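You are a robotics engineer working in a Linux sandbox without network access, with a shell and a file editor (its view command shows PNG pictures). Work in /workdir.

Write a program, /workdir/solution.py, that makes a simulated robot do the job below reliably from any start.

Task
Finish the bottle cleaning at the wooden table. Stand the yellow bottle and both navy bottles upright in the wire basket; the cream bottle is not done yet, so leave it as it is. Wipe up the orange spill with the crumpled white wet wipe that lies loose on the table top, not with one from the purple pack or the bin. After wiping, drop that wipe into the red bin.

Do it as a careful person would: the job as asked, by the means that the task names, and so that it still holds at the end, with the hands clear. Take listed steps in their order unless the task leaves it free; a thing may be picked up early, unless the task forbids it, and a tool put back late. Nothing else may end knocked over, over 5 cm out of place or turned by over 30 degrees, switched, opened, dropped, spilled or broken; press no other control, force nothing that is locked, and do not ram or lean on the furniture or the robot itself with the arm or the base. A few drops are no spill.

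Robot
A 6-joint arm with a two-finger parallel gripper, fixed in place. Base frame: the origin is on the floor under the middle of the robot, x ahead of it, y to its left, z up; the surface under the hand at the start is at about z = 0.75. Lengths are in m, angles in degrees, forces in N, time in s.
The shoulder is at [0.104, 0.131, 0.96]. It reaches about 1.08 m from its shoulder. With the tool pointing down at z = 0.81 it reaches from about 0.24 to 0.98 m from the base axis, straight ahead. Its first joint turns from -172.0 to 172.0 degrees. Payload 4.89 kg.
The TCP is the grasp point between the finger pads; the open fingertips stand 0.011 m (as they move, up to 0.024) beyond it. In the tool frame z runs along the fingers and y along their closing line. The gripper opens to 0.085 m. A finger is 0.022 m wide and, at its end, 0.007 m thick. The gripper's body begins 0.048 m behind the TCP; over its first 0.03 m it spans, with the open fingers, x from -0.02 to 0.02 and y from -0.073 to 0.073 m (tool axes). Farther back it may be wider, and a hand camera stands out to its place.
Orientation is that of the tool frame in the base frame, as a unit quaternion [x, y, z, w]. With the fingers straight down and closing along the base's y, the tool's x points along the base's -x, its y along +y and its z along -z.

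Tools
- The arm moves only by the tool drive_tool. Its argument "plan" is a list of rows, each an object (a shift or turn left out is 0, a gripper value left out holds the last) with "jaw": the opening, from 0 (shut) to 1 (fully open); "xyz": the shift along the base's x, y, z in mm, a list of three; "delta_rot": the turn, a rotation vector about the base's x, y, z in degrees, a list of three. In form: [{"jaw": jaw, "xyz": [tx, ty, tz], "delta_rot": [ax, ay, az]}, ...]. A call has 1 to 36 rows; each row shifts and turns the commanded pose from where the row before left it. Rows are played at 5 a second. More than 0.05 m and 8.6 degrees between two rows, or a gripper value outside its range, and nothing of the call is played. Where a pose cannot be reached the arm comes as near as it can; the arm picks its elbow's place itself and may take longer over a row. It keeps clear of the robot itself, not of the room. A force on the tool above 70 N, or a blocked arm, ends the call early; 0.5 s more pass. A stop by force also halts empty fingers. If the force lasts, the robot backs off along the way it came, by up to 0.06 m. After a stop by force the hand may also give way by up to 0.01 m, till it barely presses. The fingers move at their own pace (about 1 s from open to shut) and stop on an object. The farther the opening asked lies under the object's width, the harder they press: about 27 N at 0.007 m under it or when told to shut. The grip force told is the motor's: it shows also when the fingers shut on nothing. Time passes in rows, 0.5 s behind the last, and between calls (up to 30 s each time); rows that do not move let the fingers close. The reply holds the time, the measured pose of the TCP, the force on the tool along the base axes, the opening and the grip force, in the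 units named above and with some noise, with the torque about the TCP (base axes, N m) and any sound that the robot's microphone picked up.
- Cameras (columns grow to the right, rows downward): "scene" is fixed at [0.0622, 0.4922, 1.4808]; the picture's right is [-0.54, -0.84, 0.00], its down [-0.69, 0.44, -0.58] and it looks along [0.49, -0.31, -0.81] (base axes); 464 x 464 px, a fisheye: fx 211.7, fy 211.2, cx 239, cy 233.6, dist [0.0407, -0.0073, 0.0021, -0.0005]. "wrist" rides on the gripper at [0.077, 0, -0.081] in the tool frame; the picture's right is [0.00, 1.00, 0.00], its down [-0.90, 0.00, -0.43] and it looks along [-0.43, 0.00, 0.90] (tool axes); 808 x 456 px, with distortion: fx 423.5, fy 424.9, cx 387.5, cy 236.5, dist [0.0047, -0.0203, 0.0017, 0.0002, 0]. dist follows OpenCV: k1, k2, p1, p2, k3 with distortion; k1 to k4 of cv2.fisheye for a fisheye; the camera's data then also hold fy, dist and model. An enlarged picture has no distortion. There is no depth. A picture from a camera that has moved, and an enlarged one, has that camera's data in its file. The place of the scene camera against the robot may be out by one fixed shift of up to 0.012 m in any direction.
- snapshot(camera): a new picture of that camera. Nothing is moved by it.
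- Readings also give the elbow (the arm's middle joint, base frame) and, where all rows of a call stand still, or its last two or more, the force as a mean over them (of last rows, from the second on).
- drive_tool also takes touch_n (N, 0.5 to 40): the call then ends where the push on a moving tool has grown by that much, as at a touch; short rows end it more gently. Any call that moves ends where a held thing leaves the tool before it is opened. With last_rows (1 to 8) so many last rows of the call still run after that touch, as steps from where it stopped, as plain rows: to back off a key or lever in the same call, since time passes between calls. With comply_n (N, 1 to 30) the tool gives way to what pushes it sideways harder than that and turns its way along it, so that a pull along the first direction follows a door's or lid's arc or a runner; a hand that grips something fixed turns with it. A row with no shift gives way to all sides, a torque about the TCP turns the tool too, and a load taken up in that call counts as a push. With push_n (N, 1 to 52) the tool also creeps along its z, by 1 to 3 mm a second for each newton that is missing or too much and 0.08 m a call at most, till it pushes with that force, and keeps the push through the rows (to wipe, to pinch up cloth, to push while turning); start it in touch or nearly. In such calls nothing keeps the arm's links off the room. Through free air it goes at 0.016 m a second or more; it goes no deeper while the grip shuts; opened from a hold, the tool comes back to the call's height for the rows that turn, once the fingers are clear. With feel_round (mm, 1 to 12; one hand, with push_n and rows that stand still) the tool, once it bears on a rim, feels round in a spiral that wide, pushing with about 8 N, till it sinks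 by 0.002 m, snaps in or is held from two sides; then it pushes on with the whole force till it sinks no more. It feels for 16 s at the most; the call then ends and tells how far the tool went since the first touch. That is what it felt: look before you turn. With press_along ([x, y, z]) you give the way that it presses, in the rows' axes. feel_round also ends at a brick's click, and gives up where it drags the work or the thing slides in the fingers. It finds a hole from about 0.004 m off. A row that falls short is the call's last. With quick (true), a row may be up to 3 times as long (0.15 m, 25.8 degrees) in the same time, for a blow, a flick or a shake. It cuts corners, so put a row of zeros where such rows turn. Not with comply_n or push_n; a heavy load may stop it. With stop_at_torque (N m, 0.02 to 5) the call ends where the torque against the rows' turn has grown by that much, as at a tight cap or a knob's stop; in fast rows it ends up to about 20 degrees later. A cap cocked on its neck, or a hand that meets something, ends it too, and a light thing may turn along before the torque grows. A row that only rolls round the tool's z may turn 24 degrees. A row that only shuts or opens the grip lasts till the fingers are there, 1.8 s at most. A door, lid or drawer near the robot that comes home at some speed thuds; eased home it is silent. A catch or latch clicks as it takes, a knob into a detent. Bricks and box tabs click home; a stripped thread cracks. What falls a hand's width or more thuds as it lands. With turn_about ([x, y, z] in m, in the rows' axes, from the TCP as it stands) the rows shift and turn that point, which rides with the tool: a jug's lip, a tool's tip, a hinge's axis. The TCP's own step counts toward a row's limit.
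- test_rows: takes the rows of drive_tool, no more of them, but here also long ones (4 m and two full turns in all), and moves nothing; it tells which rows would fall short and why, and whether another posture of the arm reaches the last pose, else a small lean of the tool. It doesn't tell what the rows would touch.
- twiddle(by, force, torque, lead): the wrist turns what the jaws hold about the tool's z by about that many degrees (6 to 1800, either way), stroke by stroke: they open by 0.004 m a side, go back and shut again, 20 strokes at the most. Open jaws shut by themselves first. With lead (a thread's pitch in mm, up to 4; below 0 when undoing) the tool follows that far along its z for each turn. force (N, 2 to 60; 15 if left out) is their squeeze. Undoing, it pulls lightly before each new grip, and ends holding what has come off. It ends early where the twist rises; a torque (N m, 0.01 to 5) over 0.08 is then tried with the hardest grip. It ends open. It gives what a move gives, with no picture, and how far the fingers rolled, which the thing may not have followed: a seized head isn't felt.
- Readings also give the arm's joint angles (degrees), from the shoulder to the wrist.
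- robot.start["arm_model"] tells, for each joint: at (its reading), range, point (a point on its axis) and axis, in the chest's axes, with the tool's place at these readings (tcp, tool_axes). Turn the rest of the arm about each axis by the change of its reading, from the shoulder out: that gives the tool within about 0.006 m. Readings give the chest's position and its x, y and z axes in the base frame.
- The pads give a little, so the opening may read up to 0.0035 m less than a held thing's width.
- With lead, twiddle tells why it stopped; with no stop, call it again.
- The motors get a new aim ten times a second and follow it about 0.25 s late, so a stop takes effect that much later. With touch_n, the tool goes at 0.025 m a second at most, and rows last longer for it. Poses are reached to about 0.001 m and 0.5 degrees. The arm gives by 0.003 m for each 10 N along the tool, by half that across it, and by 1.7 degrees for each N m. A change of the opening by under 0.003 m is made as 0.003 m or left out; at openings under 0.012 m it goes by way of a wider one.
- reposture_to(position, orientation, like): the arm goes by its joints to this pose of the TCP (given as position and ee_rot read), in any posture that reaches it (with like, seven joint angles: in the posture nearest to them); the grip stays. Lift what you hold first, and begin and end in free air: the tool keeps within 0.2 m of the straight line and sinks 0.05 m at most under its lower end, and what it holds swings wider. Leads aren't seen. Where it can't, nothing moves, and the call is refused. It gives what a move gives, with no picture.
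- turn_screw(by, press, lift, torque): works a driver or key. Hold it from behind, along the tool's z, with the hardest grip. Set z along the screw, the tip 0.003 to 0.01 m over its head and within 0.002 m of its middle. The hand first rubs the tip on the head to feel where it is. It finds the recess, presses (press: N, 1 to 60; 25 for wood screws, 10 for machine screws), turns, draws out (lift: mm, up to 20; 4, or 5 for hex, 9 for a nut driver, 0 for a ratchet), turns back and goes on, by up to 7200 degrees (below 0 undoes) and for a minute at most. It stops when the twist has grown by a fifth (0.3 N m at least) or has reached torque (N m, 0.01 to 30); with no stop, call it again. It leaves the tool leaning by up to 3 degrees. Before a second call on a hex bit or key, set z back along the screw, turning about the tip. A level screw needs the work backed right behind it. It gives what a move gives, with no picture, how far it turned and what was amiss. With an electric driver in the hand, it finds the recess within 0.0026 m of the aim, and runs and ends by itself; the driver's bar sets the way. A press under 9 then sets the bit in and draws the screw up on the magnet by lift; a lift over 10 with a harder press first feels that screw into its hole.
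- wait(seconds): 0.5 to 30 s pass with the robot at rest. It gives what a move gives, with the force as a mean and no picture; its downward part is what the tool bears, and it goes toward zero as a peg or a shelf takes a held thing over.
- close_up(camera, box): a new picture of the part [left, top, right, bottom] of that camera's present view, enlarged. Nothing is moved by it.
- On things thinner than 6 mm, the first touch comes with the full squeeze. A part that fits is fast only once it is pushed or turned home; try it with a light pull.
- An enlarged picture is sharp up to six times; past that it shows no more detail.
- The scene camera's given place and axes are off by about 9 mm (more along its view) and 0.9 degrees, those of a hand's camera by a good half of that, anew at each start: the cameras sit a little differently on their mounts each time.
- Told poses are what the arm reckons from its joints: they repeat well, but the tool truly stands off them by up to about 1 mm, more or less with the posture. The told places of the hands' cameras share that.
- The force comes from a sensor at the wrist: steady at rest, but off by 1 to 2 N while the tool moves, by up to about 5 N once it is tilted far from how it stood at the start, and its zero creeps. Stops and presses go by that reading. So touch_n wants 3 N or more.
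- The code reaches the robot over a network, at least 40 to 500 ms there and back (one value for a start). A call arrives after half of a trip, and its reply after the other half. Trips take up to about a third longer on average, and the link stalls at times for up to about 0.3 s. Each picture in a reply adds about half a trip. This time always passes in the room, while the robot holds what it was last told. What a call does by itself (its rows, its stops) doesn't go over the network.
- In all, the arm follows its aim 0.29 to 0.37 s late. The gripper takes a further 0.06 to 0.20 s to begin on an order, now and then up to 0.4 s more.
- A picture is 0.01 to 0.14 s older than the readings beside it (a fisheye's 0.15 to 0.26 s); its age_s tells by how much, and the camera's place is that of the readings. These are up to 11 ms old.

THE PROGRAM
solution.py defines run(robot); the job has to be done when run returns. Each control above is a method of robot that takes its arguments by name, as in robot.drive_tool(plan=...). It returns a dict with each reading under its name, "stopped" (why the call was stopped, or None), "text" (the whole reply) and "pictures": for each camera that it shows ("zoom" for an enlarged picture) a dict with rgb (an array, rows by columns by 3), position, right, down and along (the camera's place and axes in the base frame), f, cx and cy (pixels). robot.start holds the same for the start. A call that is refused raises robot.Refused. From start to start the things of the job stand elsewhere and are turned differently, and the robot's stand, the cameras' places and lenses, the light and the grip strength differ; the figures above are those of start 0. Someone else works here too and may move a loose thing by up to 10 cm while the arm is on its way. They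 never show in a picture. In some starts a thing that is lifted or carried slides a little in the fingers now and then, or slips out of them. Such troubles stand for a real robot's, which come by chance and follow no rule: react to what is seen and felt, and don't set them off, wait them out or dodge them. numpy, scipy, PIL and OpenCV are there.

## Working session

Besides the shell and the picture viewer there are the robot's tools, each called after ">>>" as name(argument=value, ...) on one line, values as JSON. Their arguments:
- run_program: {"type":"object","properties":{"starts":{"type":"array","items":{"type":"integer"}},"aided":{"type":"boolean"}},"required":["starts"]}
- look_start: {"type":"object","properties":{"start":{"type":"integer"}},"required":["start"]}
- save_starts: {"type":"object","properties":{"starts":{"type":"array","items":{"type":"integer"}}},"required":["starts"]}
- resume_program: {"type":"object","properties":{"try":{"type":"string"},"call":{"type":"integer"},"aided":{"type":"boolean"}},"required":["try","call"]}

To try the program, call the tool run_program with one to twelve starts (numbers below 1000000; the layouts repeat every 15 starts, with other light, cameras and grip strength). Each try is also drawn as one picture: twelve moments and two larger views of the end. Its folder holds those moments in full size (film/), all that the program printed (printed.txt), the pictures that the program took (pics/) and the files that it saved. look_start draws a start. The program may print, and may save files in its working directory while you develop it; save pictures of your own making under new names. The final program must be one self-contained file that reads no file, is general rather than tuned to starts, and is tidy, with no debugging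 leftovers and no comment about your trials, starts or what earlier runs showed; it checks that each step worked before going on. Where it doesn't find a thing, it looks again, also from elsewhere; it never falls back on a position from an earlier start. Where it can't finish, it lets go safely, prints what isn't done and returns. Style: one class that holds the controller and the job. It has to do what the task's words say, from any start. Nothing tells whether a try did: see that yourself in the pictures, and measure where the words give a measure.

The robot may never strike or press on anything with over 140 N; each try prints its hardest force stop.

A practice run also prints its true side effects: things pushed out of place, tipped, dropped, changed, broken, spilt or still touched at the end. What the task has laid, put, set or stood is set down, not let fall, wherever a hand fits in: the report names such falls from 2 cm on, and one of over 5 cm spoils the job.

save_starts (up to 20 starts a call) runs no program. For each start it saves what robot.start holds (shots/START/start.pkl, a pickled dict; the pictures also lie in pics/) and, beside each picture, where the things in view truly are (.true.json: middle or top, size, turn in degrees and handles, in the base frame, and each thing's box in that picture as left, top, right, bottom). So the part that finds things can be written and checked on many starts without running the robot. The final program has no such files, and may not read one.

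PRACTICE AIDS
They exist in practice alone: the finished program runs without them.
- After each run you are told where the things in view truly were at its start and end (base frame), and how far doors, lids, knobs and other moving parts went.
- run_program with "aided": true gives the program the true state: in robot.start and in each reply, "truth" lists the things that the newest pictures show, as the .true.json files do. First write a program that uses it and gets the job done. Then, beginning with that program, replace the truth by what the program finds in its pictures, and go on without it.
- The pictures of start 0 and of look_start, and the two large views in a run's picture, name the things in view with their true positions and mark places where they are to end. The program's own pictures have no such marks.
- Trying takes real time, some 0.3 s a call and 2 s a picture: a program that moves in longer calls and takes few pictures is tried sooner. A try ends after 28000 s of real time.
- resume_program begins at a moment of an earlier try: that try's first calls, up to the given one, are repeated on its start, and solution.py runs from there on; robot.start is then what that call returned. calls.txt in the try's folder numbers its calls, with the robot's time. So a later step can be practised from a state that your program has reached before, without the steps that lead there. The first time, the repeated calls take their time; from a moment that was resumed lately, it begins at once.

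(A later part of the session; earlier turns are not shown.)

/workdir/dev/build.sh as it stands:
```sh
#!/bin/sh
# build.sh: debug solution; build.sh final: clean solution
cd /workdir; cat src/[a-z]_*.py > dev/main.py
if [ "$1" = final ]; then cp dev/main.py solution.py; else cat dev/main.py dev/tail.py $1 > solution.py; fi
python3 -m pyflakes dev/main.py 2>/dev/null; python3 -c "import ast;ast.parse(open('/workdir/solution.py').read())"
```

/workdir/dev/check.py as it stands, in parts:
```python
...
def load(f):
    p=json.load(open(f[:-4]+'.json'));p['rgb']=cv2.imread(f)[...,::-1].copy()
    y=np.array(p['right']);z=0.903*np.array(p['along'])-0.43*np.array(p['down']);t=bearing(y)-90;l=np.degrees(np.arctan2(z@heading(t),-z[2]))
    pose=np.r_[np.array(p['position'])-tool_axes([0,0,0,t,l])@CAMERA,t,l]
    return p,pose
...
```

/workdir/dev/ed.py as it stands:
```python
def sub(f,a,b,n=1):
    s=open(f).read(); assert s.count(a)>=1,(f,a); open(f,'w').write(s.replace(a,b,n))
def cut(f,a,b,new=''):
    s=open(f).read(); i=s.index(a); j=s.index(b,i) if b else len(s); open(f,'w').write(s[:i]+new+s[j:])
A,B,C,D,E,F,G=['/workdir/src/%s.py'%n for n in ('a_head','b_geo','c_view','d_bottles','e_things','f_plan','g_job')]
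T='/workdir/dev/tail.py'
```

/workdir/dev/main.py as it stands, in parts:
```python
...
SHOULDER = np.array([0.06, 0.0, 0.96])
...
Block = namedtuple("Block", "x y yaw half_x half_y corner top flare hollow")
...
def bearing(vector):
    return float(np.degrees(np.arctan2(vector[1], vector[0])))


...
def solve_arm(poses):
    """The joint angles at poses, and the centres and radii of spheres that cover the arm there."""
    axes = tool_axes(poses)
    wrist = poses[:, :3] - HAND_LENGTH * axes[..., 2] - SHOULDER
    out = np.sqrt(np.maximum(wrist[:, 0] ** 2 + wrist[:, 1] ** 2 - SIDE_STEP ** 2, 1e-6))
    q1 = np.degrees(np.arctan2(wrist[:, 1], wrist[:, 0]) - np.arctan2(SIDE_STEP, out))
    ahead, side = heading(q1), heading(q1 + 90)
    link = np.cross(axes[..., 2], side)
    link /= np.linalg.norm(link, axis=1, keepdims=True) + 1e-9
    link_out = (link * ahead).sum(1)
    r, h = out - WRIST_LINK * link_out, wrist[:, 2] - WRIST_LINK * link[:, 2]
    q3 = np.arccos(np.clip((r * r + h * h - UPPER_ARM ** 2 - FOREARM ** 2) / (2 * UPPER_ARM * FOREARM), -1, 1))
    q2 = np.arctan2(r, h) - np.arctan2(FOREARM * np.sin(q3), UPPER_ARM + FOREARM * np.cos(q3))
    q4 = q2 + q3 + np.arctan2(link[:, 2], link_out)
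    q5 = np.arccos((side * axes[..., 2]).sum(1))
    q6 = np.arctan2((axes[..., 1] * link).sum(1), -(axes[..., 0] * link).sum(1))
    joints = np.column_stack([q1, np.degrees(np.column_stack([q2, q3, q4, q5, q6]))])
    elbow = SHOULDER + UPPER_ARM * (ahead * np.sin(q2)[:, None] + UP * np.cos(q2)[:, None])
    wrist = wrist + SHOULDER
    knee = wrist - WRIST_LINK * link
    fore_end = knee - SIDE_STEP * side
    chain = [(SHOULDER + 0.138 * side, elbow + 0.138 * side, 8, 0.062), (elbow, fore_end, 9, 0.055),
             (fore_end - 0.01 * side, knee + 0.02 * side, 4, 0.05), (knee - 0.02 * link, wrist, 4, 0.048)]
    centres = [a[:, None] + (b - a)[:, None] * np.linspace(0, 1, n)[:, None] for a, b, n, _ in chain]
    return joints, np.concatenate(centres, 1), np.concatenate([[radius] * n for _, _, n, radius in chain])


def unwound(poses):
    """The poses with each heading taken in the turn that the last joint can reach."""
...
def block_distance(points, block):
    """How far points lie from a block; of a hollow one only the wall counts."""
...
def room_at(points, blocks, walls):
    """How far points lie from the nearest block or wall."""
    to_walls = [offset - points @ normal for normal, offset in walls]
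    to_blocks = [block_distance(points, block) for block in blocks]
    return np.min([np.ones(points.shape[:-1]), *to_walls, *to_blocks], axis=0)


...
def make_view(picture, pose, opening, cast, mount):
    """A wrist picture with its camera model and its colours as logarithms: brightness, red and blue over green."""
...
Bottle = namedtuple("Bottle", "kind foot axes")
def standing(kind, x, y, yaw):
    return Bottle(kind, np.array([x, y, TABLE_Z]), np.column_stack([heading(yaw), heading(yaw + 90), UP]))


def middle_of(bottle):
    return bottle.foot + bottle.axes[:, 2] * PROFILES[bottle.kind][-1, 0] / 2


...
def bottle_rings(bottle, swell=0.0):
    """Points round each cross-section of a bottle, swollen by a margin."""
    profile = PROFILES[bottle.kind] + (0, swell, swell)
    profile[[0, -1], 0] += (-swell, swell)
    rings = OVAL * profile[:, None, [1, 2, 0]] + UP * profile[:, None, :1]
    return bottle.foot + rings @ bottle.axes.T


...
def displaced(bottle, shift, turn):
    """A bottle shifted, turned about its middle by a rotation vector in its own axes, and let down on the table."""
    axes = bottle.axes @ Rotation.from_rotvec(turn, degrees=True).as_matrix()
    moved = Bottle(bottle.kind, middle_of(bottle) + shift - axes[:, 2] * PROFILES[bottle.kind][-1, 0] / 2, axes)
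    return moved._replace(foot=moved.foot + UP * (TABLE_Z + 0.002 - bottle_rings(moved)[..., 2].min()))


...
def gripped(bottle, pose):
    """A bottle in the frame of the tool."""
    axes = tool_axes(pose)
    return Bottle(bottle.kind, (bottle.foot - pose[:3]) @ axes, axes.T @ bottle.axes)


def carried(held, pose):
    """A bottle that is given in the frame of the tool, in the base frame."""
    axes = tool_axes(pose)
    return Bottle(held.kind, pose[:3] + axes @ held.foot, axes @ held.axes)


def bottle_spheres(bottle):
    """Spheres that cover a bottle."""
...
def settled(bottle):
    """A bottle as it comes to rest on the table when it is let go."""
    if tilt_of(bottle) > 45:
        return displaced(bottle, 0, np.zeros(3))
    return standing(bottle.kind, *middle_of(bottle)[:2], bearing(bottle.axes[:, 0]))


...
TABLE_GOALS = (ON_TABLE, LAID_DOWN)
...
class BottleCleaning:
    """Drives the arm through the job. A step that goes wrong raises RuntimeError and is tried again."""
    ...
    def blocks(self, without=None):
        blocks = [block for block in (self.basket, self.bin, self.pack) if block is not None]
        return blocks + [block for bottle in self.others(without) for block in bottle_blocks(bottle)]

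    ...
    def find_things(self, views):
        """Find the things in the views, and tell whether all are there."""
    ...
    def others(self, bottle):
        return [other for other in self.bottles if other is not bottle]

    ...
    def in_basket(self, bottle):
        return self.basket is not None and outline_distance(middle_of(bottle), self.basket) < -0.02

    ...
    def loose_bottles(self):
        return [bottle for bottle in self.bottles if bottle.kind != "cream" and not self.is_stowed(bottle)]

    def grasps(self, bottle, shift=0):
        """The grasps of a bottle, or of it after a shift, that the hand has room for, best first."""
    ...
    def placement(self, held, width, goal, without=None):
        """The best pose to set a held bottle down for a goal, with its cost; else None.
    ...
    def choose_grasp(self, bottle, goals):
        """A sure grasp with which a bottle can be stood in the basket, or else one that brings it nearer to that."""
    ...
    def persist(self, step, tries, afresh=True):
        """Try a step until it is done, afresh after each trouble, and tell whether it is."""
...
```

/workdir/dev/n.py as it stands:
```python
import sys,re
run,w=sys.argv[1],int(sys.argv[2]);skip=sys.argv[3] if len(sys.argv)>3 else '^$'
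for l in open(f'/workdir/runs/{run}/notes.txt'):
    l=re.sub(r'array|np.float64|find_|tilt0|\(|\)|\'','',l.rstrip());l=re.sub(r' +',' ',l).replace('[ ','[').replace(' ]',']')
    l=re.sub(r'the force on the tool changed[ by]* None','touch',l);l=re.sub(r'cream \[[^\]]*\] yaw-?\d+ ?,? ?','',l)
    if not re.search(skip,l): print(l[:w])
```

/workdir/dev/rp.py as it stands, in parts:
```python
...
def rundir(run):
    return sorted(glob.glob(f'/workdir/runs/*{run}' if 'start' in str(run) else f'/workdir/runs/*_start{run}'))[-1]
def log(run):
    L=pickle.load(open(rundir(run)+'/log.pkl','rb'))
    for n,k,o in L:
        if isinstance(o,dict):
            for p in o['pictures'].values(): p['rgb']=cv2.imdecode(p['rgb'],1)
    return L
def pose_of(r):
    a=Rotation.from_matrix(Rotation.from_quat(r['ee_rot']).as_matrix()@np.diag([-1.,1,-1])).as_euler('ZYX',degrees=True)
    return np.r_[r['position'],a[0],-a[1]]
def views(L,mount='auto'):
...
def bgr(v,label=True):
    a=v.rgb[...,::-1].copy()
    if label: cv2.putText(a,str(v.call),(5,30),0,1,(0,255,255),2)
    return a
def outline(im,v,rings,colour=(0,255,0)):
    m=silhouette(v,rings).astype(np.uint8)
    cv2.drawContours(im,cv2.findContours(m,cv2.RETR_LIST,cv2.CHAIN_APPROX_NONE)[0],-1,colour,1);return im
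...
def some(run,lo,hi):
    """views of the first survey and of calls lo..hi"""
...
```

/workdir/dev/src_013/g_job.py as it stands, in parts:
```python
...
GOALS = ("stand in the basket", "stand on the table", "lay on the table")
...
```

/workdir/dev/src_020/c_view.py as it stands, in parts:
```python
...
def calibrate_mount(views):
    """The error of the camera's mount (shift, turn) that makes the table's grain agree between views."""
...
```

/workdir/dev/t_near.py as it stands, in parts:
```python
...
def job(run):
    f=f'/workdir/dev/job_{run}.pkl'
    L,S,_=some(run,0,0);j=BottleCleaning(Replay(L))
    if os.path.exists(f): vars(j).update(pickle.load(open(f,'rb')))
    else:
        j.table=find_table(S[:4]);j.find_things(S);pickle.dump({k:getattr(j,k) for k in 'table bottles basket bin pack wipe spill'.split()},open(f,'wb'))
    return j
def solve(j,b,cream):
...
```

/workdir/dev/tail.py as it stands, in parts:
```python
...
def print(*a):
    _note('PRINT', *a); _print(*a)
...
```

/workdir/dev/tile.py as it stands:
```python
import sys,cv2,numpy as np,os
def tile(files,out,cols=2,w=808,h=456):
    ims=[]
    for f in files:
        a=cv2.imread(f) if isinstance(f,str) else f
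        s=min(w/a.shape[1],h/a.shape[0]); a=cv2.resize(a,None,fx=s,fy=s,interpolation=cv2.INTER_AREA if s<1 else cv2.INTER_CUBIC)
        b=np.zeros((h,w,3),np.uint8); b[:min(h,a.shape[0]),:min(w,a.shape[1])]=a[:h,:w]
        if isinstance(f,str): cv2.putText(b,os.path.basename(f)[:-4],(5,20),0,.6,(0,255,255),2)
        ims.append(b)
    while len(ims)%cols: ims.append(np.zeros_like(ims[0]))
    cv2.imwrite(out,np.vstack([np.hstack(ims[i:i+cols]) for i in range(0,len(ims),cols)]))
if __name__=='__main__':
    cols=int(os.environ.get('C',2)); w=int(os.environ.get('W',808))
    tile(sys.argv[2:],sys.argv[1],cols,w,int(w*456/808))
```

```bash
cd /workdir/dev; sed -n 190,196p ../runs/021_start85/calls.txt | cut -c1-150; sed -n 212,216p ../runs/021_start85/calls.txt | cut -c1-150; cat > mk85.py <<'E'
from t_near import *
j=job('021_start85');L,S,V=some('021_start85',193,216);m=calibrate_mount(list(views(L,None).values())[:4])
j.find_things(V[:9])
pickle.dump(dict(mount=m,table=j.table,spill=j.spill,wipe=j.wipe,stowed_spots=[b.foot for b in j.bottles if j.in_basket(b)],blocks=[tuple(b) for b in (j.basket,j.bin,j.pack)],bottles=[tuple(b) for b in j.bottles]),open('/workdir/dev/state.pkl','wb'))
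print([(b.kind,middle_of(b)) for b in j.bottles],j.cast)
E
python3 mk85.py; cat > /tmp/res.py <<'E'

def _plain_run(robot):
    robot.start = dict(robot.wait(seconds=.5)); robot.start['pictures'] = robot.snapshot(camera='wrist')['pictures']
    j = BottleCleaning(robot); s = _pickle.load(open('/workdir/dev/state.pkl', 'rb'))
    j.basket, j.bin, j.pack = (Block(*b) for b in s.pop('blocks')); j.bottles = [Bottle(*b) for b in s.pop('bottles')]
    vars(j).update(s); j.surveyed = True; j.cast = CAST
    print(j.persist(j.stow_bottles, 4))
E
grep -n -A8 "def colour_cast" ../src/c_view.py
```

```text
190 473.9 s drive_tool
191 476.6 s drive_tool
192 478.6 s drive_tool
193 480.7 s drive_tool
194 483.1 s drive_tool
195 489.9 s drive_tool
196 490.3 s snapshot
212 524.8 s snapshot
213 533.4 s drive_tool
214 533.7 s snapshot
215 537.6 s drive_tool
216 538.0 s snapshot
[('cream', array([ 0.866, -0.176,  0.817])), ('navy', array([ 0.516, -0.644,  0.836])), ('navy', array([ 0.937, -0.178,  0.772])), ('yellow', array([ 0.424, -0.528,  0.83 ]))] [-0.016  0.     0.013]
90:def colour_cast(picture):
91-    """The tint of light and camera, as logarithms of red, green and blue, judged by the wood in a picture."""
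92-    logs = colour_logs(picture)
93-    red, blue = logs[..., 0] - logs[..., 1], logs[..., 2] - logs[..., 1]
94-    wood = (blue < -0.3) & (red > 0.1) & (red < 0.6)
95-    warmth = np.median(red[wood & (blue <= np.median(blue[wood]))]) - WOOD_REDNESS if wood.any() else 0.0
96-    return np.array([warmth, 0, -0.8 * warmth], np.float32)
97-
98-
```

```bash
cd /workdir; sed -i 's/j.cast = CAST/j.cast = np.array([-0.016, 0, 0.013], np.float32)/' /tmp/res.py; cp /tmp/res.py dev/res85.py; sh dev/build.sh dev/res85.py; tail -8 solution.py; cd dev; export OMP_NUM_THREADS=1 OPENBLAS_NUM_THREADS=1; nohup python3 t_near.py 12 020_start73 020_start74 021_start75 021_start77 021_start79 021_start80 021_start81 021_start84 021_start85 021_start86 > n1.txt 2>&1 &
```

```text
_wrap('bin_wipe', lambda s, a, r: [(t['centre'], t['top_z']) for t in s.robot.log[-1][2].get('truth', []) if t['name'] == 'wet wipe'])

def _plain_run(robot):
    robot.start = dict(robot.wait(seconds=.5)); robot.start['pictures'] = robot.snapshot(camera='wrist')['pictures']
    j = BottleCleaning(robot); s = _pickle.load(open('/workdir/dev/state.pkl', 'rb'))
    j.basket, j.bin, j.pack = (Block(*b) for b in s.pop('blocks')); j.bottles = [Bottle(*b) for b in s.pop('bottles')]
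    vars(j).update(s); j.surveyed = True; j.cast = np.array([-0.016, 0, 0.013], np.float32)
    print(j.persist(j.stow_bottles, 4))
```

>>> resume_program(try="021_start85", call=212)

```text
start 85: the program ran to its end; ended at 928 s after 149 calls; force stops 0; side effects: none; picture: runs/022_start85/film.png
truly, at the start (base frame, m): yellow bottle middle [0.957, 0.052, 0.827], turned 51.0 degrees; basket top [0.462, -0.572, 0.755], turned -69.0 degrees; navy bottle middle [0.932, -0.317, 0.834], turned -79.0 degrees; navy bottle middle [0.899, -0.427, 0.834], turned 130.0 degrees; wet wipe middle [0.729, -0.336, 0.759], its own corners [[0.74, -0.317, 0.756], [0.775, -0.294, 0.753], [0.68, -0.383, 0.772], [0.688, -0.395, 0.75]], 27% lying open; red bin middle [0.38, -0.052, 0.871], turned -101.0 degrees; stained wipe middle [0.42, -0.062, 0.981], its own corners [[0.41, -0.078, 0.976], [0.383, -0.126, 0.98], [0.475, -0.012, 0.992], [0.441, 0.004, 0.96]], 30% lying open; dried wipe wad middle [0.4, -0.107, 0.952], turned -118.0 degrees; stained wipe middle [0.34, -0.035, 0.981], its own corners [[0.35, -0.019, 0.974], [0.369, 0.032, 0.978], [0.293, -0.097, 0.99], [0.334, -0.107, 0.967]], 31% lying open; dried wipe wad middle [0.324, -0.073, 0.951], turned -100.0 degrees; dried wipe wad middle [0.392, -0.106, 0.908], turned 64.0 degrees; dried wipe wad middle [0.438, -0.032, 0.951], turned 21.0 degrees; dried wipe wad middle [0.324, -0.06, 0.908], turned -65.0 degrees; dried wipe wad middle [0.359, 0.006, 0.951], turned 171.0 degrees; dried wipe wad middle [0.438, -0.039, 0.907], turned -57.0 degrees; dried wipe wad middle [0.383, -0.103, 0.864], turned -51.0 degrees
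truly, at the end (base frame, m): yellow bottle middle [0.423, -0.529, 0.832], turned 136.0 degrees; basket top [0.462, -0.572, 0.755], turned -69.0 degrees; navy bottle middle [0.514, -0.643, 0.839], turned -176.0 degrees; navy bottle middle [0.481, -0.505, 0.839], turned 135.0 degrees; wet wipe middle [0.729, -0.336, 0.759], its own corners [[0.74, -0.317, 0.756], [0.775, -0.294, 0.753], [0.68, -0.382, 0.773], [0.688, -0.395, 0.75]], 27% lying open; red bin middle [0.383, -0.055, 0.871], turned -100.0 degrees; yellow bottle lid middle [0.423, -0.529, 0.912], turned to -0.0 degrees (shut 0.0, open 150.0); navy bottle lid middle [0.482, -0.504, 0.927], turned to 0.0 degrees (shut 0.0, open 150.0); navy bottle lid middle [0.514, -0.643, 0.927], turned to -0.0 degrees (shut 0.0, open 150.0); wire basket middle [0.462, -0.572, 0.825], turned -69.0 degrees; dried wipe wad middle [0.404, -0.11, 0.951], turned -116.0 degrees
truly, parts that move: navy bottle lid turns from 0 (shut) to 150 (open) degrees: -0 at the start, -0 to -0 on the way, 0 at the end; navy bottle lid turns from 0 (shut) to 150 (open) degrees: -0 at the start, -0 to -0 on the way, -0 at the end; cream bottle lid turns from 0 (shut) to 150 (open) degrees: -0 at the start, -0 to -0 on the way, -0 at the end; yellow bottle lid turns from 0 (shut) to 150 (open) degrees: -0 at the start, -0 to 0.1 on the way, -0 at the end; navy bottle lid turns from 0 (shut) to 150 (open) degrees: -0 at the start, -0 to 0.3 on the way, 0 at the end; navy bottle lid turns from 0 (shut) to 150 (open) degrees: -0 at the start, -0 to -0 on the way, -0 at the end; navy bottle lid turns from 0 (shut) to 150 (open) degrees: 0 at the start, 0 to 0 on the way, 0 at the end; navy bottle lid turns from 0 (shut) to 150 (open) degrees: 0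 at the start, 0 to 0 on the way, 0 at the end
Trouble: the hand met something on its way to a bottle.
Trouble: what the hand held has slipped out.
True
```

```bash
cd /workdir/dev; python3 n.py 022_start85 200 'sameness|take_view'; cat n1.txt
```

```text
 measure navy [0.938 -0.179 0.771] yaw148 tilt90 0.95
[6 534s] way_out navy [0.938 -0.179 0.771] yaw148 tilt90, [0.04 , 0.069, 0.]
call 11 t 556.2 row 22: touch [0.9562, -0.1611, 0.8149] [0.6, -0.3, 1.6]
[13 567s] drag [0.953, -0.087, 0.985, -30.172, 15.112],
 measure navy [0.978 -0.113 0.772] yaw148 tilt90 0.91
[17 573s] way_out navy [0.978 -0.113 0.772] yaw148 tilt90, [-0.04 , 0.069, 0.]
call 22 t 597.1 row 29: touch [0.9842, -0.1223, 0.8115] [1.2, -1.6, 2.2]
[24 608s] drag [0.942, -0.052, 0.983, -60.159, 44.886],
 measure navy [0.94 -0.046 0.772] yaw149 tilt90 0.92
[28 614s] choose_grasp [0.921, -0.077, 0.779, -120.838, 10.], 0.06, 0.0014, False
 measure navy [0.941 -0.046 0.771] yaw149 tilt90 0.9
call 34 t 632.1 row 12: touch [0.9247, -0.0748, 0.7973] [0.3, -0.4, -0.4]
PRINT Trouble: the hand met something on its way to a bottle.
[56 682s] things True, 10, [navy [0.516 -0.643 0.836] yaw9 , yellow [0.425 -0.527 0.83] yaw-42 , navy [0.994 -0.006 0.771] yaw158 tilt90], [0.463, -0.572, 110.812], [0.382, -0.053], [0.724, -0.338, 0.
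 measure navy [0.995 -0.006 0.771] yaw-22 tilt91 0.97
[60 694s] way_out navy [0.995 -0.006 0.771] yaw-22 tilt91, [-0.08, 0. , 0.]
call 66 t 720.9 row 23: touch [1.0098, -0.0063, 0.8133] [1.3, -0.5, 1.7]
[68 731s] drag [0.928, -0.007, 0.984, 150.005, -29.651],
 measure navy [0.911 -0.005 0.771] yaw160 tilt90 0.92
[72 740s] choose_grasp [0.915, 0.008, 0.78 , -109.519, 20.], 0.061, -0.02, False
 measure navy [0.913 -0.004 0.771] yaw160 tilt90 0.93
[79 759s] pick_bottle [0.917, 0.009, 0.815, -110.395, 20.071], 0.0578
call 80 t 764.7 row 22: the held thing left the tool; t None [0.7004, -0.0093, 0.8984] [2.1, -0.1, 3.2]
PRINT Trouble: what the hand held has slipped out.
[101 809s] things True, 9, [navy [0.516 -0.644 0.836] yaw11 , yellow [0.424 -0.528 0.83] yaw-43 , navy [0.736 0.041 0.772] yaw-38 tilt92], [0.462, -0.572, 110.812], [0.382, -0.053], [0.725, -0.337, 0.
 measure navy [0.737 0.041 0.771] yaw-37 tilt90 0.89
[105 823s] choose_grasp [0.745, 0.052, 0.78 , -127.314, 45.], 0.061, -0.025, False
 measure navy [0.737 0.041 0.771] yaw-38 tilt90 0.88
[112 842s] pick_bottle [0.746, 0.051, 0.815, -127.862, 44.899], 0.0581
call 114 t 852.6 row 22: touch [0.6974, -0.0092, 0.8528] [1.1, -0.4, 1.8]
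[120 862s] set_down [0.698, -0.009, 0.977, -105.303, -44.79], navy [0.699 0. 0.836] yaw-12 
 measure navy [0.702 0.003 0.836] yaw-16 0.97
[125 871s] choose_grasp [0.702, 0.003, 0.916, -105.833, 0.], 0.035, -0.025, True
 measure navy [0.702 0.002 0.836] yaw-18 0.97
[132 891s] pick_bottle [0.701, 0.002, 0.95 , -108.711, -0.2], 0.0365
call 138 t 910.8 row 21: touch [0.4827, -0.5043, 0.9213] [0.3, -0.7, 0.8]
[144 920s] set_down [0.483, -0.504, 0.981, -134.822, -0.062], navy [0.484 -0.504 0.836] yaw-44 
 measure navy [0.516 -0.643 0.836] yaw9 0.99
 measure yellow [0.423 -0.527 0.83] yaw-50 0.94
 measure navy [0.483 -0.503 0.836] yaw132 0.88
PRINT True
020_start73 TB TB LTB LTB ddTB LTB TB TB LTB LTB TB LTB
020_start74 TB LTB dLTB ddTB LTB dTB TB LTB LTB LTB LTB LTB
021_start75 TB TB LTB LTB TB dLTB LTB LTB LTB LTB TB LTB
021_start77 TB TB LTB LTB TB TB LTB LTB y(1.01 0.45 60):X LTB LTB LTB
021_start79 TB TB LTB TB dTB LTB LTB LTB LTB LTB LTB TB
021_start80 TB TB TB LTB TB TB LTB TB TB TB ddTB TB
021_start81 TB TB TB dTB TB TB TB dTB TB TB LTB dTB
021_start84 TB LTB TB TB LTB TB TB dLTB TB TB LTB TB
021_start85 TB n(0.96 -0.31 -76):X TB n(0.96 -0.42 -125):X LTB TB n(0.97 -0.48 -105):X dLTB TB dLTB dLTB LTB
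021_start86 TB TB TB dLTB TB TB TB dTB TB TB LTB TB
```

View /workdir/runs/022_start85/film.png

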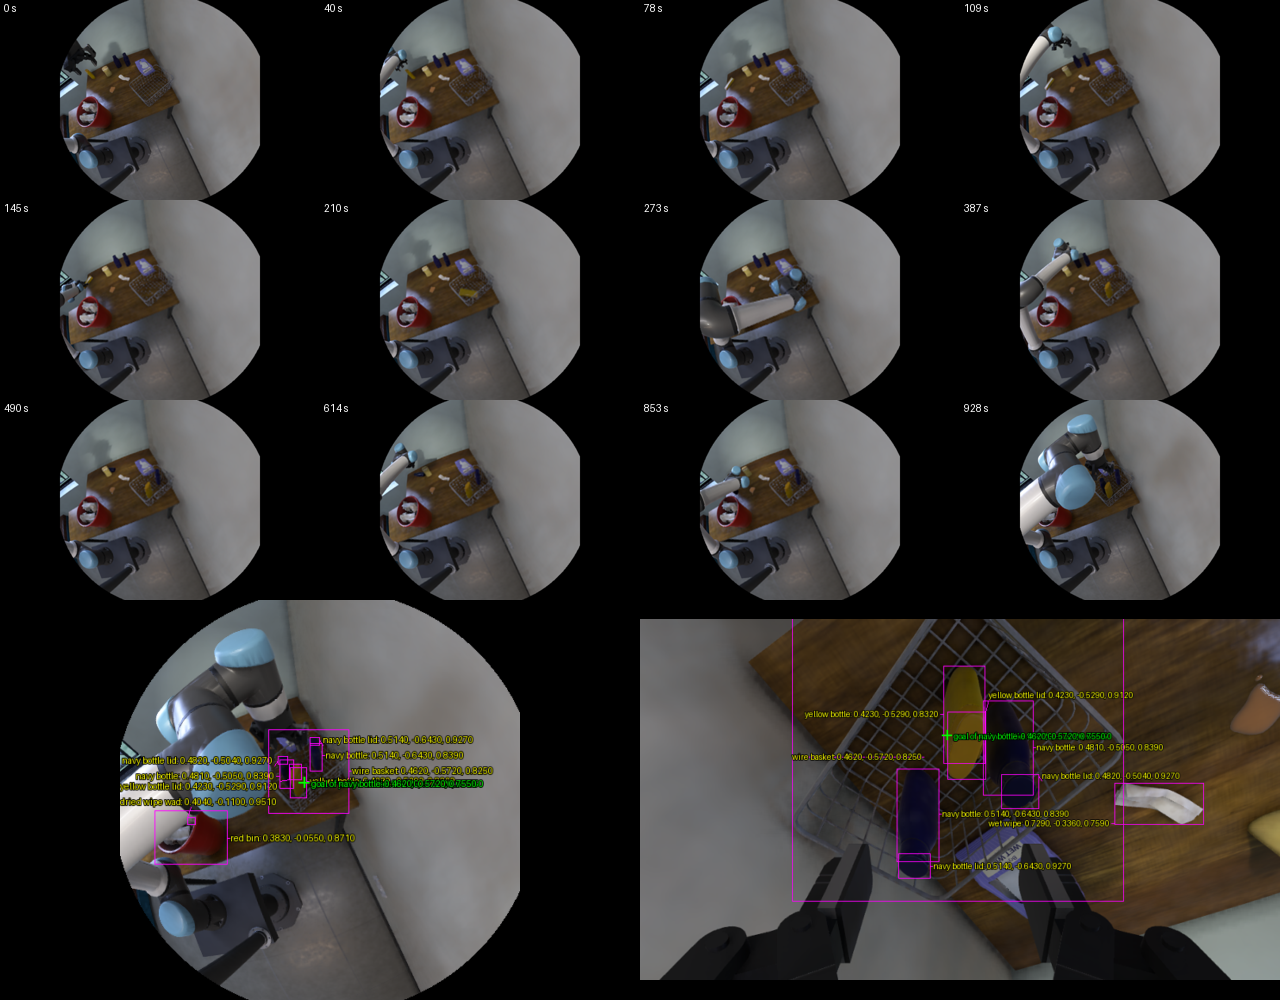

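```bash
cd /workdir/dev; python3 - <<'E'
from rp import *
L=log('022_start85')
for i in range(28,42):
    n,k,o=L[i]
    if isinstance(o,dict) and 'position' in o: print(i,n,len(k.get('plan',[])),k.get('plan',[{}])[0].get('jaw'),pose_of(o),o['opening'],o['force'],o.get('moment'),o['t'],o.get('heard'),str(o.get('stopped'))[:60])
    else: print(i,n)
s=pickle.load(open('state.pkl','rb'))
V={};last=None
for i,(n,k,o) in enumerate(L):
    if 'position' in o: last=o
    if i>1 and 'wrist' in o['pictures']:
        v=make_view(o['pictures']['wrist'],pose_of(last),last['opening'],0,s['mount']);v.rgb=o['pictures']['wrist']['rgb'];v.call=i;V[i]=v
b=displaced(standing('navy',.941,-.046,149),0,(90,0,0))
ids=[i for i in V if 26<=i<=44][:6];print(ids)
tile([outline(bgr(V[i]),V[i],bottle_rings(b)) for i in ids],'a.png',3,600,338)
E
```

```text
28 snapshot
29 drive_tool 3 1.0 [ 0.834 -0.104  0.988 30.43  19.931] 0.0851 [1.5, -0.4, 0.3] [0.07, 0.23, 0.03] 618.5 None None
30 drive_tool 5 None [ 0.764 -0.095  0.998 30.192 20.113] 0.0851 [0.8, -0.6, 0.9] [0.09, 0.16, 0.02] 620.6 None None
31 drive_tool 23 None [   0.93    -0.064    0.867 -120.94     9.805] 0.0851 [-0.2, -0.6, 0.6] [0.08, -0.06, -0.03] 626.2 None None
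32 snapshot
33 drive_tool 4 None [   0.929   -0.067    0.842 -120.94     9.805] 0.0851 [-0.4, -0.7, 0.8] [0.11, -0.09, 0.0] 628.9 None None
34 drive_tool 13 None [   0.925   -0.075    0.797 -120.984    9.831] 0.0851 [0.3, -0.4, -0.4] [0.05, 0.02, -0.04] 632.1 None stopped in row 12: the force on the tool changed by as much 
35 drive_tool 13 None [   0.881   -0.071    0.975 -120.894   10.281] 0.0851 [0.1, 0.2, 0.2] [-0.02, -0.03, -0.05] 635.7 None None
36 drive_tool 3 1.0 [   0.881   -0.071    0.975 -120.894   10.281] 0.0851 [0.0, -0.2, 0.4] [0.04, -0.03, -0.04] 637.4 None None
37 drive_tool 20 None [  0.42   -0.151   1.36    0.466 -24.958] 0.0851 [-0.1, -0.5, 0.9] [0.04, -0.09, -0.04] 642.4 None None
38 snapshot
39 drive_tool 10 None [  0.5     0.1     1.36   49.821 -12.321] 0.0851 [-0.7, -0.8, 0.3] [0.13, -0.14, -0.02] 646.0 None None
40 snapshot
41 drive_tool 17 None [  0.499  -0.121   1.36  -54.906  -4.875] 0.0851 [0.4, -0.2, 0.5] [0.03, 0.07, 0.0] 651.0 None None
[26, 28, 32, 38, 40, 42]
```

View /workdir/dev/a.png

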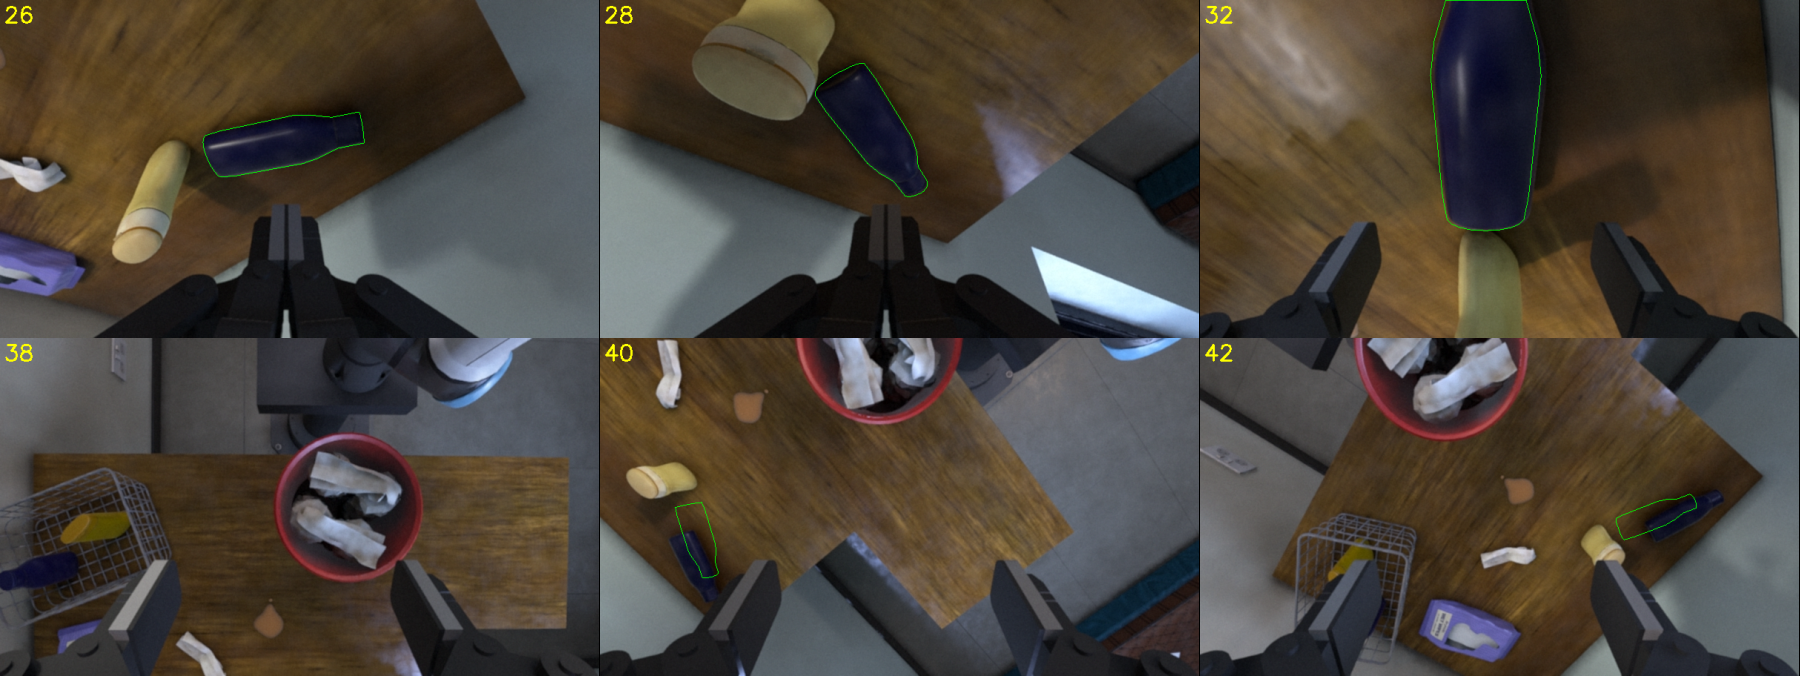

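```bash
cd /workdir; python3 - <<'E'
import pickle
L=pickle.load(open('runs/021_start85/log.pkl','rb'))
calls=[(i,n,k) for i,(n,k,o) in enumerate(L) if 102<i<=200]
pickle.dump(calls,open('dev/calls85.pkl','wb'))
open('solution.py','w').write('''import pickle
def run(robot):
    last=None
    for i,n,k in pickle.load(open('/workdir/dev/calls85.pkl','rb')):
        if n!='drive_tool': continue
        o=robot.drive_tool(**k)
        t=[t['centre'] for t in robot.snapshot(camera='scene')['truth'] if t['name']=='red bin']
        if t and t!=last or o['stopped']: print(i,t,o['position'],str(o['stopped'])[:40])
        last=t or last
''')
E
```

```text
(no output)
```

>>> resume_program(try="021_start85", call=102, aided=true)

```text
start 85: the program ran to its end; ended at 511 s after 144 calls; force stops 0; side effects: navy bottle tipped; picture: runs/023_start85/film.png
truly, at the start (base frame, m): yellow bottle middle [0.957, 0.052, 0.827], turned 51.0 degrees; basket top [0.462, -0.572, 0.755], turned -69.0 degrees; navy bottle middle [0.932, -0.317, 0.834], turned -79.0 degrees; navy bottle middle [0.899, -0.427, 0.834], turned 130.0 degrees; wet wipe middle [0.729, -0.336, 0.759], its own corners [[0.74, -0.317, 0.756], [0.775, -0.294, 0.753], [0.68, -0.383, 0.772], [0.688, -0.395, 0.75]], 27% lying open; red bin middle [0.38, -0.052, 0.871], turned -101.0 degrees; stained wipe middle [0.42, -0.062, 0.981], its own corners [[0.41, -0.078, 0.976], [0.383, -0.126, 0.98], [0.475, -0.012, 0.992], [0.441, 0.004, 0.96]], 30% lying open; dried wipe wad middle [0.4, -0.107, 0.952], turned -118.0 degrees; stained wipe middle [0.34, -0.035, 0.981], its own corners [[0.35, -0.019, 0.974], [0.369, 0.032, 0.978], [0.293, -0.097, 0.99], [0.334, -0.107, 0.967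]], 31% lying open; dried wipe wad middle [0.324, -0.073, 0.951], turned -100.0 degrees; dried wipe wad middle [0.392, -0.106, 0.908], turned 64.0 degrees; dried wipe wad middle [0.438, -0.032, 0.951], turned 21.0 degrees; dried wipe wad middle [0.324, -0.06, 0.908], turned -65.0 degrees; dried wipe wad middle [0.359, 0.006, 0.951], turned 171.0 degrees; dried wipe wad middle [0.438, -0.039, 0.907], turned -57.0 degrees; dried wipe wad middle [0.383, -0.103, 0.864], turned -51.0 degrees
truly, at the end (base frame, m): yellow bottle middle [0.424, -0.529, 0.832], turned 135.0 degrees; basket top [0.462, -0.572, 0.755], turned -69.0 degrees; navy bottle middle [0.514, -0.643, 0.839], turned -175.0 degrees; navy bottle middle [0.959, -0.289, 0.77], turned 147.0 degrees; wet wipe middle [0.729, -0.336, 0.759], its own corners [[0.74, -0.317, 0.756], [0.775, -0.294, 0.753], [0.68, -0.382, 0.773], [0.688, -0.395, 0.75]], 27% lying open; red bin middle [0.383, -0.055, 0.871], turned -100.0 degrees; stained wipe middle [0.423, -0.064, 0.981], its own corners [[0.415, -0.081, 0.976], [0.389, -0.13, 0.98], [0.478, -0.012, 0.991], [0.442, 0.002, 0.96]], 30% lying open; stained wipe middle [0.341, -0.041, 0.981], its own corners [[0.35, -0.024, 0.973], [0.368, 0.027, 0.978], [0.296, -0.105, 0.989], [0.337, -0.113, 0.967]], 30% lying open; dried wipe wad middle [0.405, -0.11, 0.951], turned -115.0 degrees; dried wipe wad middle [0.44, -0.033, 0.951], turned 25.0 degrees; dried wipe wad middle [0.327, -0.079, 0.951], turned -97.0 degrees; dried wipe wad middle [0.357, 0.0, 0.951], turned 174.0 degrees
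truly, parts that move: navy bottle lid turns from 0 (shut) to 150 (open) degrees: -0 at the start, -0 to -0 on the way, -0 at the end; navy bottle lid turns from 0 (shut) to 150 (open) degrees: -0 at the start, -0 to -0 on the way, -0 at the end; cream bottle lid turns from 0 (shut) to 150 (open) degrees: -0 at the start, -0 to -0 on the way, -0 at the end; yellow bottle lid turns from 0 (shut) to 150 (open) degrees: -0 at the start, -0 to -0 on the way, -0 at the end; navy bottle lid turns from 0 (shut) to 150 (open) degrees: -0 at the start, -0 to -0 on the way, -0 at the end; navy bottle lid turns from 0 (shut) to 150 (open) degrees: -0 at the start, -0 to -0 on the way, -0 at the end; navy bottle lid turns from 0 (shut) to 150 (open) degrees: 0 at the start, 0 to 0 on the way, 0 at the end; navy bottle lid turns from 0 (shut) to 150 (open) degrees: 0 at the start, 0 to 0 on the way, 0 at the end
103 [[0.38, -0.052, 0.871]] [0.3868, -0.4919, 0.9644] None
108 [[0.383, -0.055, 0.871]] [0.4219, -0.5439, 0.8686] None
117 [[0.383, -0.055, 0.871]] [0.5464, -0.2732, 0.8214] stopped in row 23: the force on the tool
142 [[0.383, -0.055, 0.871]] [0.4221, -0.528, 0.8967] stopped in row 20: the force on the tool
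169 [[0.383, -0.055, 0.871]] [0.5147, -0.6406, 0.9204] stopped in row 21: the force on the tool
191 [[0.383, -0.055, 0.871]] [0.8558, -0.2994, 0.9494] stopped in row 8: the held thing left th
```

```bash
cd /workdir; sh dev/build.sh final; cd dev; python3 - <<'E'
from t_near import *
j=job('021_start85');L=pickle.load(open(rundir('021_start85')+'/log.pkl','rb'))
last=None
for i in range(104,113):
    n,k,o=L[i]
    if 'position' in o:
        p=unwound(pose_of(o))[0];print(i,n,len(k.get('plan',[])),p,o['joint angles'],o['force'],o['elbow'],solve_arm(p[None])[0])
        if i==108:
            P=np.linspace(last,p,12);J,arm,r=solve_arm(P);b=j.bin._replace(x=.38,y=-.052)
            d=block_distance(arm,b)-r
            for q,row in zip(J,d): print(q,row.argmin(),round(row.min(),3),row[:5])
            print(arm[-1,:5])
        last=p
print(L[0][2]['arm_model'])
E
```

```text
105 drive_tool 13 [   0.452   -0.464    0.966 -105.002    9.849] [-59.6, 16.4, 0.0, 100.1, 123.4, 97.1, 44.9] [-0.1, -0.9, -0.3] [0.127, -0.1, 1.368] [[-59.707  16.364 100.212 123.539  96.983  44.87 ]]
107 drive_tool 3 [   0.452   -0.464    0.966 -104.91     9.843] [-59.7, 16.4, 0.0, 100.1, 123.4, 97.1, 44.8] [0.1, -0.9, 0.0] [0.127, -0.1, 1.368] [[-59.731  16.342 100.243 123.558  96.965  44.755]]
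108 drive_tool 8 [   0.422   -0.544    0.869 -123.548  -19.886] [-73.9, 34.1, 0.0, 85.4, 106.2, 74.9, 47.8] [0.9, -0.9, 0.6] [0.1329, -0.227, 1.312] [[-73.889  34.064  85.415 106.3    74.973  47.913]]
[-59.731  16.342 100.243 123.558  96.965  44.755] 1 0.045 [0.06  0.045 0.061 0.099 0.148]
[-61.053  17.82   98.853 121.687  95.091  45.328] 1 0.041 [0.057 0.041 0.057 0.096 0.145]
[-62.374  19.331  97.469 119.89   93.187  45.839] 1 0.038 [0.055 0.038 0.053 0.092 0.142]
[-63.691  20.872  96.093 118.164  91.254  46.289] 1 0.034 [0.052 0.034 0.049 0.089 0.138]
[-65.002  22.441  94.725 116.502  89.296  46.681] 1 0.031 [0.049 0.031 0.046 0.085 0.135]
[-66.306  24.036  93.366 114.9    87.313  47.017] 1 0.027 [0.047 0.027 0.043 0.082 0.132]
[-67.6    25.655  92.016 113.354  85.308  47.299] 1 0.024 [0.045 0.024 0.039 0.079 0.128]
[-68.885  27.296  90.677 111.859  83.28   47.526] 1 0.021 [0.042 0.021 0.036 0.076 0.125]
[-70.157  28.959  89.348 110.41   81.232  47.701] 1 0.019 [0.04  0.019 0.033 0.073 0.122]
[-71.416  30.642  88.028 109.004  79.165  47.824] 1 0.016 [0.038 0.016 0.031 0.07  0.118]
[-72.661  32.344  86.717 107.636  77.078  47.894] 1 0.014 [0.036 0.014 0.028 0.067 0.115]
[-73.889  34.064  85.415 106.3    74.973  47.913] 1 0.011 [0.034 0.011 0.026 0.065 0.112]
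[[ 0.193  0.038  0.96 ]
 [ 0.202  0.006  1.01 ]
 [ 0.211 -0.027  1.061]
 [ 0.221 -0.06   1.111]
 [ 0.23  -0.092  1.161]]
110 drive_tool 4 [   0.429   -0.535    0.842 -122.867  -19.945] [-73.1, 35.4, 0.0, 87.6, 110.0, 74.9, 48.1] [0.8, -1.0, 1.2] [0.1379, -0.2339, 1.3062] [[-73.089  35.463  87.618 109.892  74.902  48.023]]
111 drive_tool 14 [   0.441   -0.515    0.779 -122.867  -19.945] [-71.5, 39.3, 0.0, 92.2, 118.8, 74.6, 49.7] [0.4, -0.9, 0.2] [0.152, -0.2529, 1.2889] [[-71.532  39.363  92.126 118.715  74.552  49.596]]
112 drive_tool 3 [   0.441   -0.515    0.779 -122.867  -19.945] [-71.5, 39.3, 0.0, 92.2, 118.8, 74.6, 49.7] [0.4, -0.7, 0.3] [0.152, -0.2529, 1.2889] [[-71.534  39.354  92.104 118.683  74.553  49.593]]
{'at': [-56.15, -5.55, 0.0, 78.85, 73.31, 89.99, -56.2], 'range': [[-170.0, 170.0], [-95.0, 112.0], [0.0, 0.0], [2.0, 164.0], [-66.0, 273.0], [-170.0, 170.0], [-175.0, 175.0]], 'point': [[0.06, 0.0, 0.0], [0.1746, 0.0769, 0.0], [0.1746, 0.0769, 0.0], [0.0429, 0.038, 0.423], [0.2521, -0.2738, 0.5356], [0.3576, -0.2031, 0.5356], [0.4133, -0.2861, 0.4356]], 'axis': [[0.0, 0.0, 1.0], [0.8305, 0.5571, 0.0], [0.0, 0.0, 0.0], [0.8305, 0.5571, 0.0], [-0.8305, -0.5571, 0.0], [-0.5571, 0.8305, -0.0001], [0.0002, 0.0, -1.0]], 'slides': [False, False, False, False, False, False, False], 'tcp': [0.4133, -0.2861, 0.2936], 'tool_axes': [[-1.0, -0.0009, -0.0002], [-0.0009, 1.0, 0.0], [0.0002, 0.0, -1.0]]}
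```

```bash
cd /workdir/dev; python3 - <<'E'
from ed import *
sub(B,"""             (fore_end - 0.01 * side, knee + 0.02 * side, 4, 0.05), (knee - 0.02 * link, wrist, 4, 0.048)]""","""             (fore_end - 0.01 * side, knee + 0.02 * side, 4, 0.05), (knee - 0.02 * link, wrist, 4, 0.048),
             (SHOULDER + 0.178 * side, elbow + 0.178 * side, 2, 0.068)]""")
E
sh build.sh final; OMP_NUM_THREADS=1 python3 - <<'E'
from t_near import *
for run in '020_start72 020_start73 020_start74 021_start75 021_start76 021_start77 021_start78 021_start79 021_start80 021_start81 021_start82 021_start83 021_start84 021_start85 021_start86'.split():
    j=job(run);L=pickle.load(open(rundir(run)+'/log.pkl','rb'))
    P=unwound([pose_of(o) for n,k,o in L if isinstance(o,dict) and 'position' in o]);P=np.vstack([np.linspace(a,b,8) for a,b in zip(P,P[1:])])
    J,arm,r=solve_arm(P);d=block_distance(arm,j.bin)-r;w=room_at(arm,[],j.table.walls)-r
    # plan of the three bottles
    s=''
    j.pose=np.array([.6,0,1.2,0,0.])
    for k in range(6):
        if not j.loose_bottles(): break
        b=min(j.loose_bottles(),key=j.effort)
        if not j.grasps(b): s+='X';break
        g=j.choose_grasp(b,GOALS);h=gripped(b,g.pose);j.pose=g.pose;j.bottles=j.others(b)
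        p=next(filter(None,(j.placement(h,g.width,goal) for goal in (GOALS if g.sure else TABLE_GOALS))))
        b=settled(carried(h,p.pose));s+='BTL'[GOALS.index(p.goal)]+'(%.3f %.3f) '%(g.cost,p.cost);j.bottles.append(b);j.stowed_spots.append(b.foot)
    print(run,np.round(j.bin[:2],2),'old',d[:,:-2].min().round(3),'new',d[:,-2:].min(0),'wall',w[:,-2:].min(0),s,flush=True)
E
```

```text
020_start72 [0.44 0.13] old 0.035 new [0.047 0.108] wall [0.634 0.517] B(-0.025 -0.045) B(-0.025 -0.042) B(-0.024 -0.033) 
020_start73 [0.43 0.08] old 0.003 new [0.022 0.075] wall [0.63  0.492] B(-0.023 -0.043) B(-0.021 -0.044) T(0.013 -0.061) B(-0.025 -0.028) 
020_start74 [0.53 0.19] old 0.067 new [0.15  0.098] wall [0.606 0.523] B(-0.022 -0.042) B(-0.022 -0.044) B(-0.017 -0.033) 
021_start75 [0.4  0.31] old 0.008 new [0.098 0.111] wall [0.422 0.376] B(-0.025 -0.044) B(-0.020 -0.044) T(0.010 -0.057) B(-0.025 -0.029) 
021_start76 [0.44 0.19] old 0.051 new [0.071 0.104] wall [0.653 0.499] B(-0.025 -0.044) B(-0.025 -0.042) B(-0.022 -0.034) 
021_start77 [0.38 0.41] old 0.035 new [0.161 0.061] wall [0.354 0.339] B(-0.023 -0.044) B(-0.021 -0.044) T(-0.000 -0.050) B(-0.024 -0.030) 
021_start78 [0.49 0.25] old 0.107 new [0.135 0.147] wall [0.577 0.465] B(-0.025 -0.042) B(-0.024 -0.045) B(-0.023 -0.034) 
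021_start79 [0.43 0.21] old 0.046 new [0.07 0.11] wall [0.59  0.494] B(-0.023 -0.043) B(0.008 -0.041) B(0.006 -0.035) 
021_start80 [0.53 0.1 ] old 0.033 new [0.121 0.109] wall [0.611 0.542] B(-0.025 -0.042) B(-0.024 -0.044) B(-0.021 -0.033) 
021_start81 [0.48 0.15] old 0.045 new [0.085 0.072] wall [0.608 0.487] B(-0.023 -0.044) B(-0.023 -0.042) B(0.005 -0.029) 
021_start82 [0.42 0.21] old 0.045 new [0.059 0.105] wall [0.613 0.488] B(-0.025 -0.042) B(-0.023 -0.043) B(-0.018 -0.029) 
021_start83 [0.53 0.1 ] old 0.025 new [0.127 0.109] wall [0.664 0.508] B(-0.025 -0.044) B(-0.019 -0.044) B(-0.019 -0.028) 
021_start84 [0.55 0.19] old 0.069 new [0.167 0.049] wall [0.637 0.463] B(-0.025 -0.044) B(-0.025 -0.042) B(-0.017 -0.030) 
021_start85 [ 0.38 -0.05] old 0.009 new [-0.003  0.114] wall [0.712 0.465] B(-0.024 -0.042) B(-0.021 -0.039) B(0.001 -0.030) 
021_start86 [0.53 0.23] old 0.095 new [0.162 0.079] wall [0.601 0.491] B(-0.025 -0.042) B(-0.021 -0.044) B(-0.007 -0.029) 
```

```bash
cd /workdir/dev; cat > t_inb.py <<'E'
from t_near import *
for run in sys.argv[2:]:
    rng=np.random.default_rng(2)
    j=job(run);cream=[b for b in j.bottles if b.kind=='cream'];out=[]
    for n in range(int(sys.argv[1])):
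        while True:
            j.bottles=list(cream);b=displaced(standing(['navy','yellow'][n%2],j.basket.x+rng.uniform(-.13,.13),j.basket.y+rng.uniform(-.13,.13),rng.uniform(-180,180)),0,(90,0,0))
            s=bottle_spheres(b)
            if (room_at(s[:,:3],j.blocks(),j.table.walls)-s[:,3]).min()>-.004 and j.in_basket(b): break
        s=solve(j,b,cream)
        out.append(s if s.endswith('B') and len(s)<7 else '%s(%.2f %.2f %.0f):'%(b.kind[0],*middle_of(b)[:2],bearing(b.axes[:,2]))+s)
    print(run,' '.join(out),flush=True)
E
export OMP_NUM_THREADS=1 OPENBLAS_NUM_THREADS=1
(timeout 550 python3 t_inb.py 10 021_start85 020_start72 020_start73 020_start74 021_start75 021_start76 021_start77 > n1.txt 2>&1 & timeout 550 python3 t_inb.py 10 021_start78 021_start79 021_start80 021_start81 021_start82 021_start83 021_start84 021_start86 > n2.txt 2>&1; wait); cat n1.txt n2.txt
```

```text
021_start85 TB dTB TB dTB TB TB LTB TB LTB TB
020_start72 TB dTB dTB TB TB TB TB TB LTB LTB
020_start73 TB LTB TB TB LTB dTB dTB TB dTB TB
020_start74 TB dTB dTB TB TB TB TB TB TB dTB
021_start75 TB dTB LTB TB TB TB LTB TB dTB LTB
021_start76 ddTB TB dLTB TB TB LTB TB LTB TB LTB
021_start77 TB TB dLTB LTB TB dLTB LTB dTB TB dLTB
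021_start78 TB dTB TB TB TB TB TB dTB TB LTB
021_start79 TB TB TB TB TB TB dTB TB dTB dTB
021_start80 TB dTB TB dTB TB TB TB TB TB TB
021_start81 dTB TB TB TB dTB dTB TB LTB TB TB
021_start82 TB dLTB TB TB LTB LTB dTB TB TB dTB
021_start83 TB TB TB TB TB TB dTB TB dTB dTB
021_start84 TB LTB TB TB LTB dTB dTB TB dTB TB
021_start86 dTB TB dTB dTB TB TB TB TB TB dTB
```

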